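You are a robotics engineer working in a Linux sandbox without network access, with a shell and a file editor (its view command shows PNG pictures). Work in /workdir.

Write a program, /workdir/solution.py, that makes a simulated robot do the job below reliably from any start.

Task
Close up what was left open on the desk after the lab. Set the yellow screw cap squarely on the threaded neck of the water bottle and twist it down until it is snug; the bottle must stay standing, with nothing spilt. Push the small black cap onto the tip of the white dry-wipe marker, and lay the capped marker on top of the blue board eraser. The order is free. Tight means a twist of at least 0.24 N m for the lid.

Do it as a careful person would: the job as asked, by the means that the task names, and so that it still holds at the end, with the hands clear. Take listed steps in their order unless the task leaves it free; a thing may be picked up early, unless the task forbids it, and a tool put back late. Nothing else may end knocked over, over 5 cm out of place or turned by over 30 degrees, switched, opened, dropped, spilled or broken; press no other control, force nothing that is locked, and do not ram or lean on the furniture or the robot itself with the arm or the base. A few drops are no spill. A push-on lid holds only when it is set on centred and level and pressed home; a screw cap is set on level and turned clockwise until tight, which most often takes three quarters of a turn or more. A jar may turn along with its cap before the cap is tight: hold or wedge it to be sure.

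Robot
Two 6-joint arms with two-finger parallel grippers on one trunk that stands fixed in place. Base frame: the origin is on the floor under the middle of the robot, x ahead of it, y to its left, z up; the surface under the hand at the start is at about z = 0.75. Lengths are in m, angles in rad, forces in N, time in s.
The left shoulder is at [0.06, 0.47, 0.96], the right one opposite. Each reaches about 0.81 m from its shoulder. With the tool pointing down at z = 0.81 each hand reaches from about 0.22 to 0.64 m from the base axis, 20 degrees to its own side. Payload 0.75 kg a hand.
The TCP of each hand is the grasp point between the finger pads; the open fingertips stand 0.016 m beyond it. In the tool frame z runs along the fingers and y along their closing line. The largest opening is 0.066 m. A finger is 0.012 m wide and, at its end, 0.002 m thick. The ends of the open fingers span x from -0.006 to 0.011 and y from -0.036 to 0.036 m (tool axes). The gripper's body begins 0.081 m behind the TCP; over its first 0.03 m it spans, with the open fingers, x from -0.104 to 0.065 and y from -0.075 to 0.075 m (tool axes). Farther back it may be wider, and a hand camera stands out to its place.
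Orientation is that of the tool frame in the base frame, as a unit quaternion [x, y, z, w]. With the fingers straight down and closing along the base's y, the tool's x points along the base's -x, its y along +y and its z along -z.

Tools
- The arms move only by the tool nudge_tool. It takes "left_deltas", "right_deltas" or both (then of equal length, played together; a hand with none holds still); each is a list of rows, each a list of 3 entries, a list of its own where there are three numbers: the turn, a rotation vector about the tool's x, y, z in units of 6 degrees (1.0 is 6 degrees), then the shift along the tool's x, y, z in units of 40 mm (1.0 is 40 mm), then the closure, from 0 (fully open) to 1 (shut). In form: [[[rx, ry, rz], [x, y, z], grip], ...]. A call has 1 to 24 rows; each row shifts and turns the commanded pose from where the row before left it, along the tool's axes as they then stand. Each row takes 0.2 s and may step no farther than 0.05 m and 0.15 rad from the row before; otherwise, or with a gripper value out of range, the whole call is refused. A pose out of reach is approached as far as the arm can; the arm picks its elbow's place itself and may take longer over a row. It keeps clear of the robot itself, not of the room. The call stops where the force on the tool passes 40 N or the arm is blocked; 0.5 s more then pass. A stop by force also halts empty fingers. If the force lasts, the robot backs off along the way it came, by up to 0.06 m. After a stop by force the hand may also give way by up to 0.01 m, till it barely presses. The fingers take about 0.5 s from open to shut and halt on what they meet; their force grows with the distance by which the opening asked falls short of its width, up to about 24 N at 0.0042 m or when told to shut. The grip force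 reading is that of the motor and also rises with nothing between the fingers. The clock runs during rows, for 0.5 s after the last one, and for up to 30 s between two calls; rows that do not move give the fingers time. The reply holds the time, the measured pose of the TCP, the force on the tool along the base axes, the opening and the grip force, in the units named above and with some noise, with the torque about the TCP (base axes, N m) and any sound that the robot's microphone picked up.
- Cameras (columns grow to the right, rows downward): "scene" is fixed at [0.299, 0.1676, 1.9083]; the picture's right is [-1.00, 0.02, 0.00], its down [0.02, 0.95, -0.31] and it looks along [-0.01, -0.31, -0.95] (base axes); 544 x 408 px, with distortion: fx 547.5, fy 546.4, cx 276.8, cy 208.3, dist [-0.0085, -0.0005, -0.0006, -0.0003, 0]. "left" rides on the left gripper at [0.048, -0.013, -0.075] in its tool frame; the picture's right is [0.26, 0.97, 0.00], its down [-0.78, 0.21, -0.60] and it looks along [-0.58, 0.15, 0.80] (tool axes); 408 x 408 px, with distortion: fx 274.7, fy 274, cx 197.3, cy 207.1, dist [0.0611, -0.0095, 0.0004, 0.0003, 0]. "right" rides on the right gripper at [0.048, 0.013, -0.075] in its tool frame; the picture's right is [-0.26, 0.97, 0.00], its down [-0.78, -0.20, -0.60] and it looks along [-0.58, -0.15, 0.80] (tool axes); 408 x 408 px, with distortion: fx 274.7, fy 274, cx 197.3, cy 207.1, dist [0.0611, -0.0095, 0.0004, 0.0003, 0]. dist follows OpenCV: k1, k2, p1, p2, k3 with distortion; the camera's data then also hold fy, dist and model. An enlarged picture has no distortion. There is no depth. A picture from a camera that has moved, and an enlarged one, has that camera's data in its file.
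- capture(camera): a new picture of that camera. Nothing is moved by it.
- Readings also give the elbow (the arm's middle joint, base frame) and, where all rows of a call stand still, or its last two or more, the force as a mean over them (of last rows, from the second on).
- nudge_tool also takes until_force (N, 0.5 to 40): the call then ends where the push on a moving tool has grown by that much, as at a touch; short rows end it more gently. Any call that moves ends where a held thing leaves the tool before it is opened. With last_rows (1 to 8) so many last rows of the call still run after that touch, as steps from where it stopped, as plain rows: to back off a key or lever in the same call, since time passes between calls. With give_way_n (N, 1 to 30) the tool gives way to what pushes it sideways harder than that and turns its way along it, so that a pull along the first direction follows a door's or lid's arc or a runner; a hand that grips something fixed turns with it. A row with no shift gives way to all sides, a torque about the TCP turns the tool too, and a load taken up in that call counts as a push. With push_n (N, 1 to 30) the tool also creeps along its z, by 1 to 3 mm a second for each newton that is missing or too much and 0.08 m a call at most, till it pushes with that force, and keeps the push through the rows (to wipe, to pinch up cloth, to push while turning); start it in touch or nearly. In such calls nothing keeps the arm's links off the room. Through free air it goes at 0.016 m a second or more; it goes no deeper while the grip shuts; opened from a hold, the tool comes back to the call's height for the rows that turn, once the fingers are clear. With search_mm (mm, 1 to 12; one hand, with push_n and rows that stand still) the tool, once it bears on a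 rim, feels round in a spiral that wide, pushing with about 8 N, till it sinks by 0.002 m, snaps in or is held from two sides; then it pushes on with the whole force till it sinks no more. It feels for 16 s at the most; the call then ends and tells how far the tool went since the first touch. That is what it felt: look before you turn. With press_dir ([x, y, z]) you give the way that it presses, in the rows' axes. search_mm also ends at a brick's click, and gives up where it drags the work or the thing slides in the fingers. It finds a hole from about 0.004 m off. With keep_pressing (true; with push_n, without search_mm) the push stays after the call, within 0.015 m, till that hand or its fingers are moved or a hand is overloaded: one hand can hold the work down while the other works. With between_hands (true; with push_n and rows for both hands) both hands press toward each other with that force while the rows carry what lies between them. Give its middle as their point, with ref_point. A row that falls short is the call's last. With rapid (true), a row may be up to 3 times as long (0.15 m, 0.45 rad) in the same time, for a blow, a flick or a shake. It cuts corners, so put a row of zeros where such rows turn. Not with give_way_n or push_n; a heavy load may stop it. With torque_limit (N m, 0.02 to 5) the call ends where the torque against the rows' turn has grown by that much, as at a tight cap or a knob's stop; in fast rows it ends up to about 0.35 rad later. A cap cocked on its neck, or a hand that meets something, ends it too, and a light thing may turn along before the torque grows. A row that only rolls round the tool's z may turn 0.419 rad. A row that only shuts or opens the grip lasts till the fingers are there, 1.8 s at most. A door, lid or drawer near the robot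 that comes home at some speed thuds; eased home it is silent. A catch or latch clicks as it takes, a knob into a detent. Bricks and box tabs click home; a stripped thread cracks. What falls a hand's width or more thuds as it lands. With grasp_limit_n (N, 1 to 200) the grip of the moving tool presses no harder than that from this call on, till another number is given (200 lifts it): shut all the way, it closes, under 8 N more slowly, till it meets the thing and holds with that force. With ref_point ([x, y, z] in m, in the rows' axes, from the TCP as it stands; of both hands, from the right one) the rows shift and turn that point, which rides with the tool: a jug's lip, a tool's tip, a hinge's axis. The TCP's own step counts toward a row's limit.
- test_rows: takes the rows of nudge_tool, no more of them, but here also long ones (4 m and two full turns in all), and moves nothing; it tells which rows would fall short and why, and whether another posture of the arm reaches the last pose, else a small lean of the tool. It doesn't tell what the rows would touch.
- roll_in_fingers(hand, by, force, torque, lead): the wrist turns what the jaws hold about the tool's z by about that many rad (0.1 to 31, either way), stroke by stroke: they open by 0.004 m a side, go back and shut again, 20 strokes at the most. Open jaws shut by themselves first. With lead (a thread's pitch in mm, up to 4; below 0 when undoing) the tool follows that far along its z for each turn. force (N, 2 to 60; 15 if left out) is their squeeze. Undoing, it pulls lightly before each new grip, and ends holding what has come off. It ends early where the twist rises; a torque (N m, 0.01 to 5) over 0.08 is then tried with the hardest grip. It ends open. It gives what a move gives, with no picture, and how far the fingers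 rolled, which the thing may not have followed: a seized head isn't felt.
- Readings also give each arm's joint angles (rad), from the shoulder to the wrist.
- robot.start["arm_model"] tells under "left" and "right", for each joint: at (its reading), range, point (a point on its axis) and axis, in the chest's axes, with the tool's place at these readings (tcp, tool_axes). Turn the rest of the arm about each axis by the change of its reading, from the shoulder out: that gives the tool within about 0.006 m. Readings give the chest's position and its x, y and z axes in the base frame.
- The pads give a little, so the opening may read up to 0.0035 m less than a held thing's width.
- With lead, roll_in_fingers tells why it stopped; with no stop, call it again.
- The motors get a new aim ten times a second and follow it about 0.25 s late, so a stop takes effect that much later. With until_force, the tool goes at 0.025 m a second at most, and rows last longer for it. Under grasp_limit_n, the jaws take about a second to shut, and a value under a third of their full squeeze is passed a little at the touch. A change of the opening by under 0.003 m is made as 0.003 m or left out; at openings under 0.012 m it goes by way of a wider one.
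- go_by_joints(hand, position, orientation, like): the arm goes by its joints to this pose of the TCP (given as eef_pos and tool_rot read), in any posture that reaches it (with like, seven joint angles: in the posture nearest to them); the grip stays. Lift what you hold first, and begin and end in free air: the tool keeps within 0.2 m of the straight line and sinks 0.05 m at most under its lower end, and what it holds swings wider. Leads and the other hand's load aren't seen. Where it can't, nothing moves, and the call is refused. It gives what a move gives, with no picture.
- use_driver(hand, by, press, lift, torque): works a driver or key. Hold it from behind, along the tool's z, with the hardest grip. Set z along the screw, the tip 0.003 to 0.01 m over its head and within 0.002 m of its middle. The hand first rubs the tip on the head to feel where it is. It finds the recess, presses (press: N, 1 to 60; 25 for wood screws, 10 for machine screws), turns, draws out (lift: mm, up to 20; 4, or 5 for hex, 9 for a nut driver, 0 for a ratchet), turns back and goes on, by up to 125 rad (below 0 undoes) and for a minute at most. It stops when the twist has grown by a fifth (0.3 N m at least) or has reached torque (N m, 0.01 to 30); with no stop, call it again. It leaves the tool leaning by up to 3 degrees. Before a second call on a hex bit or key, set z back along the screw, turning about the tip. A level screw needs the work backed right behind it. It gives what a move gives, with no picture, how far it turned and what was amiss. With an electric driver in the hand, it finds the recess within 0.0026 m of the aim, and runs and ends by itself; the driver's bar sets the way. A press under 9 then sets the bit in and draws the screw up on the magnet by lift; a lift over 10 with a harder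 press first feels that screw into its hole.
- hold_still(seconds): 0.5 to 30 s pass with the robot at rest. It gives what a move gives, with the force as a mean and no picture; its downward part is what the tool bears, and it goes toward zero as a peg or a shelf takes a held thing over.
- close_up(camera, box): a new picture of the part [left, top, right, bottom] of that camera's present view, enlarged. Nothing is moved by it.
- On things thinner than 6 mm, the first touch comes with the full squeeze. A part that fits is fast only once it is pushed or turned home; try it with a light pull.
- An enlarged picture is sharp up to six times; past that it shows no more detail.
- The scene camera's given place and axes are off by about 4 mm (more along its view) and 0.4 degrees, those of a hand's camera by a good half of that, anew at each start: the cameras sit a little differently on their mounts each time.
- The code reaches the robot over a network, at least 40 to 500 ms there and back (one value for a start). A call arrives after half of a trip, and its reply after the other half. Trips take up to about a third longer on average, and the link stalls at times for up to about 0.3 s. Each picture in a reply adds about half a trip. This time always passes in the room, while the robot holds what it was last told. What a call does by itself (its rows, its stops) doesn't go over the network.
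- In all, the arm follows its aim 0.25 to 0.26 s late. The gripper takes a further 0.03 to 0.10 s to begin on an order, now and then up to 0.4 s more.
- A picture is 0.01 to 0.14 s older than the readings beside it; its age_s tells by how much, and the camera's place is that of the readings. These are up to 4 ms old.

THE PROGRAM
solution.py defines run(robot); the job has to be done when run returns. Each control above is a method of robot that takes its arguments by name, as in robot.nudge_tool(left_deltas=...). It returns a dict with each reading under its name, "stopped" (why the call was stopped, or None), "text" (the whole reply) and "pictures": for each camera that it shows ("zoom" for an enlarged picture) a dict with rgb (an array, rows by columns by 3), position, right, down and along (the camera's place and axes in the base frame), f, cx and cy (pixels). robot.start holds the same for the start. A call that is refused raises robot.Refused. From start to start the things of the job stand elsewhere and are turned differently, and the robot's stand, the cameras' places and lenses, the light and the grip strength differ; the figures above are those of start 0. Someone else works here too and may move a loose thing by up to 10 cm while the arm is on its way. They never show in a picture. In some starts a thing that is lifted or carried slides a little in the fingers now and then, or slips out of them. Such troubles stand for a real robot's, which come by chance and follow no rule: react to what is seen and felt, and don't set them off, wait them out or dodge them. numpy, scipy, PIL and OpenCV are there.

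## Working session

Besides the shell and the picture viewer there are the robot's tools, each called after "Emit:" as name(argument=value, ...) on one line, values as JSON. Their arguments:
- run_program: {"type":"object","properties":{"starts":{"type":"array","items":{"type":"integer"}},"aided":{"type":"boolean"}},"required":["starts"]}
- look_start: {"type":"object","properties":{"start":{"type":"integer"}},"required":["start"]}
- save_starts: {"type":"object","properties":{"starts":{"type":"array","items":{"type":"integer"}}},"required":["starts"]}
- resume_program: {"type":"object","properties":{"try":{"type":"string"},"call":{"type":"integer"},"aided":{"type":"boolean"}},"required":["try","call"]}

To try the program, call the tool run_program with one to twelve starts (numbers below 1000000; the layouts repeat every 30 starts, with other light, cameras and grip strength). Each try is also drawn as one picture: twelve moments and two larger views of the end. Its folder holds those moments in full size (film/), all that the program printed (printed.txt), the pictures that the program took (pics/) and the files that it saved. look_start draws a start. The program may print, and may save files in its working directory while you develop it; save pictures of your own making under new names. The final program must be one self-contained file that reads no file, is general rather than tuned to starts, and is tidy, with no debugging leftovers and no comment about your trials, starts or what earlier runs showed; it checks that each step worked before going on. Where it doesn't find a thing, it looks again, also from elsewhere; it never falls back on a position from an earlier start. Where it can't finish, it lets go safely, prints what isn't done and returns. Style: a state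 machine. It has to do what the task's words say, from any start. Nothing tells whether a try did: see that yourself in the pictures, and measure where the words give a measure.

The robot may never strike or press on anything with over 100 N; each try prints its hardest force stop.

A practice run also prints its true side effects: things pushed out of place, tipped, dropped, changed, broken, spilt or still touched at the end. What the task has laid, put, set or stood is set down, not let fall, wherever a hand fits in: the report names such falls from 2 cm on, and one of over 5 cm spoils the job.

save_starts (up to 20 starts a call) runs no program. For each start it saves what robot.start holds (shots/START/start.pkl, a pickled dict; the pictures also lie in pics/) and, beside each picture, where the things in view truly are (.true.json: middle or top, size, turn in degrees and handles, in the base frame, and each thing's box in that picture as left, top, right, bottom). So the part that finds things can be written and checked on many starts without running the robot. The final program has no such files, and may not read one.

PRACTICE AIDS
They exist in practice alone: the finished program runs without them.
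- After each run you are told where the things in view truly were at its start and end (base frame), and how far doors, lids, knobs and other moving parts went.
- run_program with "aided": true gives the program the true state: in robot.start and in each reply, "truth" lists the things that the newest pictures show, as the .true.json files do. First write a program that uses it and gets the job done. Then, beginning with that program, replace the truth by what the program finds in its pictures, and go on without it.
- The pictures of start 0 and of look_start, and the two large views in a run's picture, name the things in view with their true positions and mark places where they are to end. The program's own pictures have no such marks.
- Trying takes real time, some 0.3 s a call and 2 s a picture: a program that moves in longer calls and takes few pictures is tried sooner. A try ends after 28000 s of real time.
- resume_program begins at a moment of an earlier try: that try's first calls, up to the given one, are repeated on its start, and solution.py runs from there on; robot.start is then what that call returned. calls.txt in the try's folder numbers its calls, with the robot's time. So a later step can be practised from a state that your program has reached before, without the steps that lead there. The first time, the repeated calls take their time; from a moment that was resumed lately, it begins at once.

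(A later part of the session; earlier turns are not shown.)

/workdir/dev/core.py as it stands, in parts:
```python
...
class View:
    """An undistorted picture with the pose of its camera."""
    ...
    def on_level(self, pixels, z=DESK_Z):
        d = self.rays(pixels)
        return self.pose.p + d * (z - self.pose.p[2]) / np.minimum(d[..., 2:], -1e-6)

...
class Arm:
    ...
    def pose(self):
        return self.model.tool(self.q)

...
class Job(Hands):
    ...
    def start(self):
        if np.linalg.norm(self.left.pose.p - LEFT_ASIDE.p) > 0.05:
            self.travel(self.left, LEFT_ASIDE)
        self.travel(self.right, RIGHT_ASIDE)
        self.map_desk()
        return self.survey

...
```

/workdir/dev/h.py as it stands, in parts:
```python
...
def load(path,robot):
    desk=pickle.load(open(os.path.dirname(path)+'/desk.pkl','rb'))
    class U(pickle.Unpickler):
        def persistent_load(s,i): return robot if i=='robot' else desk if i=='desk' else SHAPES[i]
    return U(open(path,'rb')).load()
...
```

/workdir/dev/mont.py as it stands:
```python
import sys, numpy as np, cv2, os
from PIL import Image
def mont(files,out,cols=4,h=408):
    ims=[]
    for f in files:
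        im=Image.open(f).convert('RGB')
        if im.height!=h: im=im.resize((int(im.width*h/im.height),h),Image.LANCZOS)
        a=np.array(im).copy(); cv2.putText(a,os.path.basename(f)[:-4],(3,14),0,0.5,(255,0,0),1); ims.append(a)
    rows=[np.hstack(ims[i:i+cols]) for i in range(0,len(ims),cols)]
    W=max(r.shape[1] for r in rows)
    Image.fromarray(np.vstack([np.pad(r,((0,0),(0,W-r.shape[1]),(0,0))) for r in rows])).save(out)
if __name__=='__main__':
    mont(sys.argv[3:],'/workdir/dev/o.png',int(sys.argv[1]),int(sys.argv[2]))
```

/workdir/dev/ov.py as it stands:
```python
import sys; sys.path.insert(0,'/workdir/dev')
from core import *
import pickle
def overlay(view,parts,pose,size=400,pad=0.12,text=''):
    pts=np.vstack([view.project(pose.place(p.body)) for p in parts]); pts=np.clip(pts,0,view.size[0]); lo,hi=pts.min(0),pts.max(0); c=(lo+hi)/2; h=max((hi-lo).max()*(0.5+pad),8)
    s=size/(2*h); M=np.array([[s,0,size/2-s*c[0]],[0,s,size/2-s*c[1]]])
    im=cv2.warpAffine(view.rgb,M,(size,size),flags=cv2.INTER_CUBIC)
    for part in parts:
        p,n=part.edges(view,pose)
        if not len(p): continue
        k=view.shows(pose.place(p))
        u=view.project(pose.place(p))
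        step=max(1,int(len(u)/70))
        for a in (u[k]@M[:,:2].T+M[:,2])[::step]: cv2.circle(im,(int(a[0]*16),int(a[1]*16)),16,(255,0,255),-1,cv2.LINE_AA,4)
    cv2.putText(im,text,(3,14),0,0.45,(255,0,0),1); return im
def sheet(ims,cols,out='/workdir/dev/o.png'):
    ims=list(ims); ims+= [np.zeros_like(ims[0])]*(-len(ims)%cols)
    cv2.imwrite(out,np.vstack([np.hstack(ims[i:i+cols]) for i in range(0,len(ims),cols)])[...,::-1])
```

Emit:
resume_program(try="015_start0", call=89, aided=true)

```text
start 0: the program ran to its end; ended at 250 s after 73 calls; force stops 0; side effects: none; picture: runs/016_start0/film.png
truly, at the start (base frame, m): dry-wipe marker middle [0.541, -0.073, 0.758], turned -45.0 degrees; board eraser middle [0.289, -0.225, 0.764], turned 99.0 degrees; water bottle middle [0.316, -0.365, 0.856], turned -38.0 degrees; microphone mute key middle [0.264, -0.539, 0.925], slid to -0.0 (shut 0.0, open 0.002); microphone head middle [0.264, -0.539, 0.87], turned to -0.0 degrees (shut 0.0, open 35.0); lid middle [0.241, -0.311, 0.756], turned -45.0 degrees
truly, at the end (base frame, m): dry-wipe marker middle [0.529, -0.224, 0.811], turned -125.0 degrees; board eraser middle [0.289, -0.225, 0.764], turned 99.0 degrees; water bottle middle [0.316, -0.365, 0.856], turned -38.0 degrees; marker cap middle [0.529, -0.225, 0.867], turned -108.0 degrees; white bead middle [0.657, -0.399, 0.753], turned -45.0 degrees; white bead middle [0.67, -0.403, 0.753], turned -5.0 degrees; sticky note leaf middle [0.719, -0.449, 0.839], its own corners [[0.729, -0.409, 0.817], [0.678, -0.46, 0.817], [0.702, -0.484, 0.866], [0.753, -0.433, 0.866]], 61% lying open; pen middle [0.534, -0.488, 0.765], turned -42.0 degrees; mobile phone middle [0.55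, -0.479, 0.755], turned -45.0 degrees; sticky note middle [0.728, -0.459, 0.866], turned -45.0 degrees; top left desk drawer middle [0.503, -0.165, 0.614], slid to 0.0 (shut 0.0, open 0.4); kit leaflet middle [0.386, -0.442, 0.751], its own corners [[0.296, -0.453, 0.75], [0.366, -0.531, 0.751], [0.476, -0.432, 0.75], [0.406, -0.354, 0.75]], 100% lying open; lid middle [0.241, -0.311, 0.756], turned -45.0 degrees; open bead bag middle [0.825, -0.328, 0.759]; microphone head middle [0.264, -0.539, 0.87], turned to -0.0 degrees (shut 0.0, open 35.0); microphone cord middle [0.398, -0.617, 0.781]
truly, parts that move: microphone mute key slides from 0 (shut) to 2 (open) mm: -0 at the start, -0 to -0 on the way, -0 at the end; microphone head turns from 0 (shut) to 35 (open) degrees: -0 at the start, -0 to -0 on the way, -0 at the end; monitor screen turns from 0 (shut) to 15 (open) degrees: -0 at the start, -0 to -0 on the way, -0 at the end; phone home key slides from 0 (shut) to 2 (open) mm: -0 at the start, -0 to -0 on the way, -0 at the end; top left desk drawer slides from 0 (shut) to 400 (open) mm: 0 at the start, 0 to 0 on the way, 0 at the end; middle left desk drawer slides from 0 (shut) to 400 (open) mm: 0 at the start, 0 to 0 on the way, 0 at the end; top right desk drawer slides from 0 (shut) to 400 (open) mm: 0 at the start, 0 to 0 on the way, 0 at the end
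```

```bash
cd /workdir; d=$(ls -d runs/* | tail -1); echo $d; cat $d/out.txt
```

```text
runs/016_start0
== press_cap call 89 t 0 real 0
      look 91 right True [ 0.35 -0.18  0.09] [-0.11  0.08 -0.13]
      fit 92 fit_resting [-0.81  1.26  0.  ] [ 0.  0. -0.] 1.00 0.66
      fit 93 sight_in_hand [-0.04 -0.01  0.08] [ 0.03 -0.04  0.  ] 0.55 0.77
      in hand True moved [ 0.05  0.01 -0.08] [-0.   -0.05 -0.  ] middle [ 523.65 -225.44  918.82] tilt 0.4 az -45
      truth marker cap [0.53, -0.226, 0.919] yaw -108.0 tilt 1 [0.902, 0.937]
      look 95 right True [-0.4   0.3  -0.14] [0.02 0.02 0.1 ]
      fit 96 fit_resting [0.32 0.05 0.  ] [0. 0. 0.] 0.96 0.62
      settle True in 6 103 err [-0.21  0.16 -1.33] [-0.11  0.17  0.  ] F [-20.6, -11.7, -3.4] T [0.29, -0.37, 0.03] w 0.0179
dip 104 [ -1.39  -0.38 114.77] [-12.5  -7.   -0.3] 0.0179
      settle True in 2 107 err [0.2  0.2  0.15] [ 0.09 -0.2  -0.01] F [21.6, 12.1, -0.4] T [-0.19, 0.37, 0.01] w 0.0179
settle 107 [  0.3    0.24 113.64] [21.6 12.1 -0.4] 0.0179
dip 108 [ -0.68  -0.56 110.33] [-18.2  -8.8   4.5] 0.0179
      truth marker [0.53, -0.224, 0.811] yaw -125.0 tilt 0 [0.75, 0.872]
      truth marker cap [0.528, -0.226, 0.878] yaw -108.0 tilt 1 [0.861, 0.895]
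      settle True in 4 114 err [0.17 0.17 1.83] [-0.01 -0.    0.06] F [0.4, -0.6, -5.6] T [0.24, -0.29, -0.03] w 0.0179
settle 114 [  0.18   0.16 115.33] [ 0.4 -0.6 -5.6] 0.0179
dip 115 [ -1.26   0.32 103.39] [0.3 0.  4.4] 0.0179
      truth marker [0.529, -0.224, 0.811] yaw -125.0 tilt 1 [0.75, 0.872]
      truth marker cap [0.528, -0.225, 0.871] yaw -108.0 tilt 1 [0.854, 0.888]
      settle True in 4 120 err [ 0.45  0.69 -4.18] [-0.24  0.62 -0.14] F [5.4, 2.8, 4.6] T [-0.3, 0.39, 0.04] w 0.0179
settle 120 [  0.14   0.58 100.86] [5.4 2.8 4.6] 0.0179
dip 121 [ 0.41  0.04 99.71] [2.7 1.9 8.5] 0.0179
      truth marker [0.529, -0.224, 0.811] yaw -125.0 tilt 0 [0.75, 0.872]
      truth marker cap [0.53, -0.225, 0.868] yaw -108.0 tilt 1 [0.85, 0.885]
bear 2 123 [ 0.91  0.41 99.43] [15.   8.  15.3] 0.0179
      truth marker [0.529, -0.224, 0.811] yaw -125.0 tilt 0 [0.75, 0.872]
      truth marker cap [0.53, -0.225, 0.868] yaw -108.0 tilt 1 [0.85, 0.885]
bear 4 125 [ 0.82  0.59 99.35] [14.4  8.5 19.1] 0.0179
      truth marker [0.529, -0.224, 0.811] yaw -125.0 tilt 0 [0.75, 0.872]
      truth marker cap [0.53, -0.225, 0.867] yaw -108.0 tilt 0 [0.85, 0.885]
bear 0 127 [ 0.24  0.07 99.51] [-5.7 -2.7  7.3] 0.0179
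      truth marker [0.529, -0.224, 0.811] yaw -125.0 tilt 0 [0.75, 0.872]
      truth marker cap [0.529, -0.225, 0.868] yaw -108.0 tilt 0 [0.85, 0.885]
open 129 [  0.27   0.24 101.47] [-11.6  -7.1  -1.4] 0.0348
      truth marker [0.529, -0.224, 0.811] yaw -125.0 tilt 0 [0.75, 0.872]
      truth marker cap [0.529, -0.225, 0.868] yaw -108.0 tilt 0 [0.851, 0.885]
      settle True in 3 136 err [0.2  0.   2.16] [ 0.19 -0.23 -0.16] F [15.5, 8.5, 0.0] T [-0.06, -0.05, 0.01] w 0.0078
over 136 [  0.4    0.18 106.15] [15.5  8.5  0. ] 0.0078
      truth marker [0.529, -0.224, 0.811] yaw -125.0 tilt 0 [0.75, 0.872]
      truth marker cap [0.529, -0.225, 0.868] yaw -108.0 tilt 0 [0.851, 0.885]
touch 138 [ -1.15  -0.64 100.51] [-1.8 -0.5  5.5] 0.0078
      truth marker [0.529, -0.224, 0.811] yaw -125.0 tilt 0 [0.75, 0.872]
      truth marker cap [0.529, -0.225, 0.868] yaw -108.0 tilt 0 [0.851, 0.885]
bear 3 140 [ -0.79  -0.34 100.32] [-2.2 -0.7  7.8] 0.0078
      truth marker [0.529, -0.224, 0.811] yaw -125.0 tilt 0 [0.75, 0.872]
      truth marker cap [0.529, -0.225, 0.868] yaw -108.0 tilt 1 [0.85, 0.885]
bear 6 142 [ -0.59  -0.12 100.12] [15.   7.8 15.4] 0.0078
      truth marker [0.529, -0.224, 0.811] yaw -125.0 tilt 0 [0.75, 0.872]
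      truth marker cap [0.529, -0.225, 0.867] yaw -108.0 tilt 1 [0.85, 0.885]
bear 9 144 [ -0.76  -0.17 100.17] [-9.5 -5.  10.8] 0.0078
      truth marker [0.529, -0.224, 0.811] yaw -125.0 tilt 0 [0.75, 0.872]
      truth marker cap [0.529, -0.225, 0.868] yaw -108.0 tilt 1 [0.85, 0.885]
bear 12 146 [ -1.02  -0.25 100.07] [-10.   -5.   12.6] 0.0078
      truth marker [0.529, -0.224, 0.811] yaw -125.0 tilt 0 [0.75, 0.872]
      truth marker cap [0.529, -0.225, 0.867] yaw -108.0 tilt 1 [0.85, 0.885]
bear 15 148 [-0.23 -0.37 99.97] [ 5.6  2.9 20.3] 0.0078
      truth marker [0.529, -0.224, 0.811] yaw -125.0 tilt 0 [0.75, 0.872]
      truth marker cap [0.529, -0.225, 0.867] yaw -108.0 tilt 1 [0.85, 0.885]
      ! 150 None ['heard: snap']
bear 18 150 [-0.28 -0.29 98.83] [ 6.8  3.6 23.6] 0.0078
      truth marker [0.529, -0.224, 0.811] yaw -125.0 tilt 0 [0.75, 0.872]
      truth marker cap [0.529, -0.225, 0.866] yaw -108.0 tilt 1 [0.849, 0.884]
bear 21 152 [-0.43 -0.41 98.81] [ 1.4  0.7 24.4] 0.0078
      truth marker [0.529, -0.224, 0.811] yaw -125.0 tilt 0 [0.75, 0.872]
      truth marker cap [0.529, -0.225, 0.866] yaw -108.0 tilt 0 [0.849, 0.884]
bear 24 154 [-0.29 -0.35 98.7 ] [ 2.4  1.8 26.1] 0.0078
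      truth marker [0.529, -0.224, 0.811] yaw -125.0 tilt 0 [0.75, 0.872]
      truth marker cap [0.529, -0.225, 0.866] yaw -108.0 tilt 0 [0.849, 0.884]
bear 12 156 [-0.46 -0.7  99.05] [-1.3  0.5 15. ] 0.0078
      truth marker [0.529, -0.224, 0.811] yaw -125.0 tilt 0 [0.75, 0.872]
      truth marker cap [0.529, -0.225, 0.866] yaw -108.0 tilt 0 [0.849, 0.884]
bear 0 158 [ 0.27  0.16 99.4 ] [-15.1  -8.7  -0.1] 0.0078
      truth marker [0.53, -0.224, 0.811] yaw -125.0 tilt 1 [0.75, 0.872]
      truth marker cap [0.53, -0.224, 0.867] yaw -108.0 tilt 1 [0.849, 0.884]
up 160 [  0.44  -0.06 121.01] [ 3.4  1.5 -6.4] 0.0078
      truth marker [0.529, -0.224, 0.811] yaw -125.0 tilt 0 [0.75, 0.872]
      truth marker cap [0.528, -0.226, 0.867] yaw -108.0 tilt 0 [0.849, 0.884]
== end call 162 t 248.1 real 143
```

```bash
cd /workdir; python3 dev/mont.py 3 408 shots/0/pics/000_left.png shots/11/pics/000_left.png shots/11/pics/000_scene.png $(ls runs/016_start0/pics/*.png | tail -1) runs/016_start0/film/$(ls runs/016_start0/film | tail -1); ls runs/016_start0/film; grep -E "^turn" runs/012_start10/out.txt | cut -c1-220 | awk 'NR%2==0'
```

```text
00_0s.png
01_18s.png
02_39s.png
03_58s.png
04_76s.png
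05_93s.png
06_106s.png
07_127s.png
08_153s.png
09_182s.png
10_215s.png
11_250s.png
turn    0 push 6 H [  1.67   0.12 208.36] off [ 0. 24. 14.  1. -3. -0.] F [11.6  5.1 23. ] Tz 0.05 0.0306 [0.459, -0.274] -173.0 0 lid 0.956 71.0 0 rel 116.0 None []
turn   20 push 10 H [  0.47  -0.29 207.79] off [-2. 21. 17. -1.  0.  3.] F [ 6.7  3.7 18.1] Tz 0.12 0.0306 [0.459, -0.274] -173.0 0 lid 0.956 50.0 0 rel 137.0 None []
turn   60 push 10 H [ -0.38  -1.79 207.17] off [-0. 21. 11.  3.  5.  5.] F [ 3.5  1.2 14.7] Tz 0.14 0.0306 [0.458, -0.276] -176.0 0 lid 0.956 11.0 0 rel 173.0 None []
turn  100 push 10 H [ -1.04  -1.58 206.77] off [ 0. 18.  8.  9.  3.  2.] F [-6.9 -3.6  9.1] Tz 0.11 0.0306 [0.458, -0.276] -176.0 0 lid 0.955 -30.0 0 rel 214.0 None []
turn  140 push 10 H [ -1.16  -1.31 206.37] off [ 3. 20.  6. 12. -0.  5.] F [-9.6 -5.5  9.5] Tz 0.09 0.0306 [0.458, -0.276] -176.0 0 lid 0.955 -70.0 0 rel 254.0 None []
turn  180 push 10 H [ -0.68  -0.39 205.86] off [ 5. 21.  7. 13. -6.  3.] F [-3.6 -4.4 12.8] Tz 0.11 0.0306 [0.458, -0.275] -176.0 0 lid 0.955 -110.0 0 rel 294.0 None []
turn  200 push 14 H [  0.92  -0.64 205.57] off [ 7. 28. 17. 10. -9.  4.] F [-1.5 -3.  20.8] Tz 0.13 0.0306 [0.459, -0.275] -176.0 0 lid 0.954 -130.0 0 rel 314.0 None []
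turn  200 push 22 H [  0.66  -1.46 205.39] off [  7.  43.  28.   8. -11.   2.] F [10.4  0.3 35.2] Tz 0.21 0.0306 [0.458, -0.275] -177.0 0 lid 0.954 -131.0 0 rel 314.0 None []
turn  205 push 22 H [  0.6   -1.13 205.29] off [  8.  42.  28.  15. -11.   8.] F [ 4.6 -1.  30.7] Tz 0.29 0.0306 [0.458, -0.275] -177.0 0 lid 0.954 -136.0 0 rel 319.0 None []
turn  215 push 22 H [  0.54  -0.45 205.12] off [ 9. 42. 25. 18. -7.  6.] F [ 7.5 -0.7 33.1] Tz 0.26 0.0306 [0.458, -0.275] -177.0 0 lid 0.954 -145.0 0 rel 328.0 None []
turn  225 push 22 H [  0.41   0.55 205.06] off [ 9. 41. 26. 15. -5.  7.] F [ 9.2 -1.6 30.8] Tz 0.25 0.0306 [0.458, -0.274] -177.0 0 lid 0.954 -155.0 0 rel 338.0 None []
turn  235 push 22 H [  0.58   1.12 204.91] off [ 9. 40. 25. 12. -0.  4.] F [ 7.5 -0.6 30. ] Tz 0.1 0.0306 [0.458, -0.274] -178.0 1 lid 0.954 -166.0 1 rel 348.0 None []
turn  245 push 22 H [  0.42   0.73 204.73] off [ 8. 41. 27.  9.  1.  7.] F [ 1.6 -2.3 26.6] Tz 0.11 0.0306 [0.458, -0.274] -178.0 1 lid 0.954 -176.0 1 rel 358.0 None []
turn  255 push 22 H [ -0.94   1.23 204.65] off [ 5. 41. 28.  7. -4. 11.] F [ 6.6 -0.5 28.8] Tz 0.19 0.0306 [0.456, -0.273] 176.0 0 lid 0.954 174.0 1 rel 2.0 None []
turn  265 push 22 H [ -1.81   3.61 204.39] off [-4. 41. 29.  2. -7.  7.] F [10.3  5.  34.2] Tz 0.31 0.0306 [0.455, -0.27] 167.0 0 lid 0.954 164.0 0 rel 3.0 None []
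turn  275 push 22 H [ -0.59   4.98 204.12] off [-12.  40.  31.  -9.  -2.  14.] F [ 8.4  6.7 31.7] Tz 0.27 0.0306 [0.457, -0.268] 158.0 0 lid 0.954 154.0 0 rel 4.0 None []
turn  285 push 22 H [  1.41   1.79 204.68] off [0. 0. 0. 0. 0. 0.] F [-4.5 -2.  -2.7] Tz -0.07 0.0306 [0.46, -0.271] 148.0 1 lid 0.954 145.0 1 rel 3.0 stopped in row 4 (right hand): the force on the tool passed its limit
turn  283 push 8 H [  0.95   0.71 204.78] off [-5. 19.  7. -1.  8. -3.] F [ 3.5  3.8 10.5] Tz -0.02 0.0306 [0.46, -0.271] 149.0 1 lid 0.954 146.0 1 rel 3.0 None ['stops so far: 1, the hardest at 40 N']
```

View /workdir/dev/o.png

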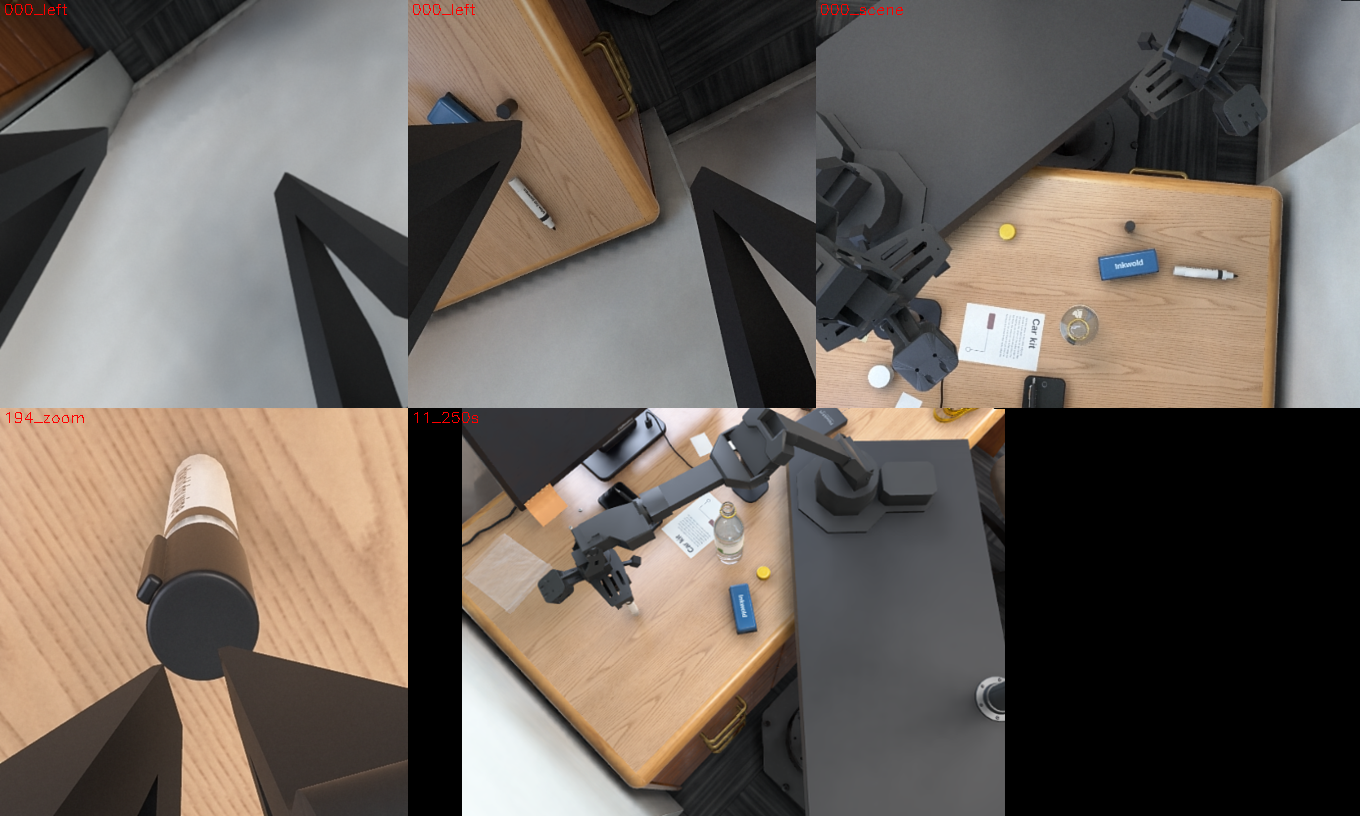

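```bash
cd /workdir/dev; cat > t_wall.py <<'E'
from h import *
for s,px in((0,[(133,85),(200,45),(268,2),(108,50),(133,92)]),(11,[(268,140),(330,105),(404,66),(243,108)])):
    st=pickle.load(open(f'/workdir/shots/{s}/start.pkl','rb')); v=View(st['pictures']['left'])
    P=v.on_level(np.array(px,float),0.03); print(s,P[:,:2].round(3).tolist(),(P[:,0]+P[:,1]).round(3),(P[:,0]-P[:,1]).round(3))
st=pickle.load(open(f'/workdir/shots/11/start.pkl','rb')); v=View(st['pictures']['scene'])
P=v.on_level(np.array([(448,10),(446,160)],float),0.03); print(P,(P[:,0]+P[:,1]))
print(v.pose.p)
for s in range(30):
    st=pickle.load(open(f'/workdir/shots/{s}/start.pkl','rb')); print(s,st['left_eef_pos'],st['right_eef_pos'],np.round(st['pictures']['scene']['position'],2).tolist(),np.round(st['right_tool_rot'],2).tolist())
E
python3 t_wall.py
```

```text
0 [[0.575, 0.275], [0.367, 0.502], [0.179, 0.698], [0.474, 0.167], [0.602, 0.279]] [0.85 0.87 0.88 0.64 0.88] [ 0.3  -0.14 -0.52  0.31  0.32]
11 [[0.613, 0.412], [0.415, 0.591], [0.221, 0.781], [0.513, 0.261]] [1.02 1.01 1.   0.77] [ 0.2  -0.18 -0.56  0.25]
[[0.05 0.83 0.03]
 [0.45 0.46 0.03]] [0.88 0.91]
[ 0.42 -0.25  1.78]
0 [0.3, 0.4701, 1.1581] [0.2741, -0.3161, 1.1742] [0.3, 0.17, 1.91] [-0.0, 1.0, -0.0, -0.0]
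1 [0.2998, 0.4697, 1.1255] [0.3829, -0.4366, 1.1293] [0.34, -0.12, 2.29] [0.0, 1.0, -0.0, -0.0]
2 [0.3006, 0.4696, 1.1577] [0.3075, -0.3447, 1.1629] [0.37, 0.03, 1.93] [-0.0, 1.0, -0.0, -0.0]
3 [0.2999, 0.4698, 1.0918] [0.2868, -0.3772, 1.0961] [-0.21, -0.42, 1.62] [0.0, 1.0, -0.0, -0.0]
4 [0.2999, 0.47, 1.144] [0.2927, -0.3923, 1.1473] [-0.46, -0.35, 1.44] [-0.0, 1.0, -0.0, -0.0]
5 [0.2995, 0.47, 1.1298] [0.3647, -0.402, 1.1336] [0.34, -0.3, 1.88] [-0.0, 1.0, 0.0, -0.0]
6 [0.3004, 0.4695, 1.1092] [0.3669, -0.425, 1.1127] [0.0, 0.22, 1.85] [-0.0, 1.0, -0.0, -0.0]
7 [0.3004, 0.4697, 1.1509] [0.3675, -0.4613, 1.1542] [-0.01, -0.12, 1.89] [-0.0, 1.0, -0.0, -0.0]
8 [0.3001, 0.4702, 1.1181] [0.3755, -0.4444, 1.1221] [0.28, -0.35, 2.24] [0.0, 1.0, 0.0, -0.0]
9 [0.3001, 0.47, 1.0967] [0.363, -0.4571, 1.1011] [0.44, -0.26, 1.89] [-0.0, 1.0, -0.0, -0.0]
10 [0.2996, 0.4707, 1.1088] [0.2887, -0.397, 1.112] [0.29, 0.21, 1.9] [0.0, 1.0, 0.0, -0.0]
11 [0.2898, 0.004, 1.0686] [0.2823, -0.4137, 1.1504] [0.42, -0.25, 1.78] [-0.0, 1.0, 0.0, -0.0]
12 [0.3003, 0.4695, 1.1584] [0.2737, -0.364, 1.1672] [0.35, -0.23, 1.89] [-0.0, 1.0, -0.0, -0.0]
13 [0.3001, 0.4702, 1.1475] [0.3282, -0.3927, 1.1517] [0.29, -0.27, 1.9] [0.0, 1.0, -0.0, -0.0]
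14 [0.3002, 0.4703, 1.1295] [0.3537, -0.4694, 1.1323] [-0.08, -0.46, 1.74] [0.0, 1.0, -0.0, -0.0]
15 [0.2994, 0.4704, 1.1376] [0.3335, -0.4078, 1.1417] [0.07, 0.14, 1.88] [-0.0, 1.0, 0.0, -0.0]
16 [0.2997, 0.4696, 1.0666] [0.3432, -0.3507, 1.0701] [0.44, -0.27, 1.87] [0.0, 1.0, -0.0, -0.0]
17 [0.3002, 0.4697, 1.158] [0.3361, -0.491, 1.1624] [0.28, -0.16, 1.93] [0.0, 1.0, -0.0, -0.0]
18 [0.3002, 0.4706, 1.1581] [0.285, -0.3064, 1.1809] [0.48, -0.23, 1.91] [0.0, 1.0, -0.0, -0.0]
19 [0.3002, 0.4699, 1.1584] [0.2637, -0.3251, 1.1814] [0.15, -0.2, 2.26] [-0.0, 1.0, -0.0, -0.0]
20 [0.3002, 0.4701, 1.1363] [0.3585, -0.3549, 1.1403] [-0.01, -0.21, 1.87] [0.0, 1.0, -0.0, -0.0]
21 [0.3003, 0.4698, 1.1262] [0.3115, -0.4509, 1.131] [0.32, -0.29, 2.25] [0.0, 1.0, -0.0, -0.0]
22 [0.3003, 0.47, 1.1579] [0.2705, -0.406, 1.1664] [-0.63, -0.55, 1.68] [-0.0, 1.0, -0.0, -0.0]
23 [0.2999, 0.4705, 1.1047] [0.3278, -0.3956, 1.1076] [0.5, -0.08, 1.88] [0.0, 1.0, 0.0, -0.0]
24 [0.3001, 0.4702, 1.1557] [0.3328, -0.4915, 1.1591] [-0.24, -0.47, 1.64] [0.0, 1.0, -0.0, -0.0]
25 [0.2997, 0.4702, 1.1235] [0.2737, -0.3554, 1.1265] [0.34, 0.18, 1.89] [-0.0, 1.0, -0.0, -0.0]
26 [0.3, 0.47, 1.1137] [0.3549, -0.447, 1.1182] [0.46, -0.29, 1.88] [-0.0, 1.0, 0.0, -0.0]
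27 [0.3001, 0.4705, 1.1555] [0.2762, -0.3487, 1.1592] [0.38, -0.12, 2.25] [0.0, 1.0, -0.0, -0.0]
28 [0.3003, 0.4697, 1.1483] [0.331, -0.3546, 1.1524] [0.15, -0.46, 2.21] [-0.0, 1.0, -0.0, -0.0]
29 [0.3, 0.4706, 1.1584] [0.2692, -0.3207, 1.1647] [-0.2, 0.05, 2.18] [-0.0, 1.0, -0.0, -0.0]
```

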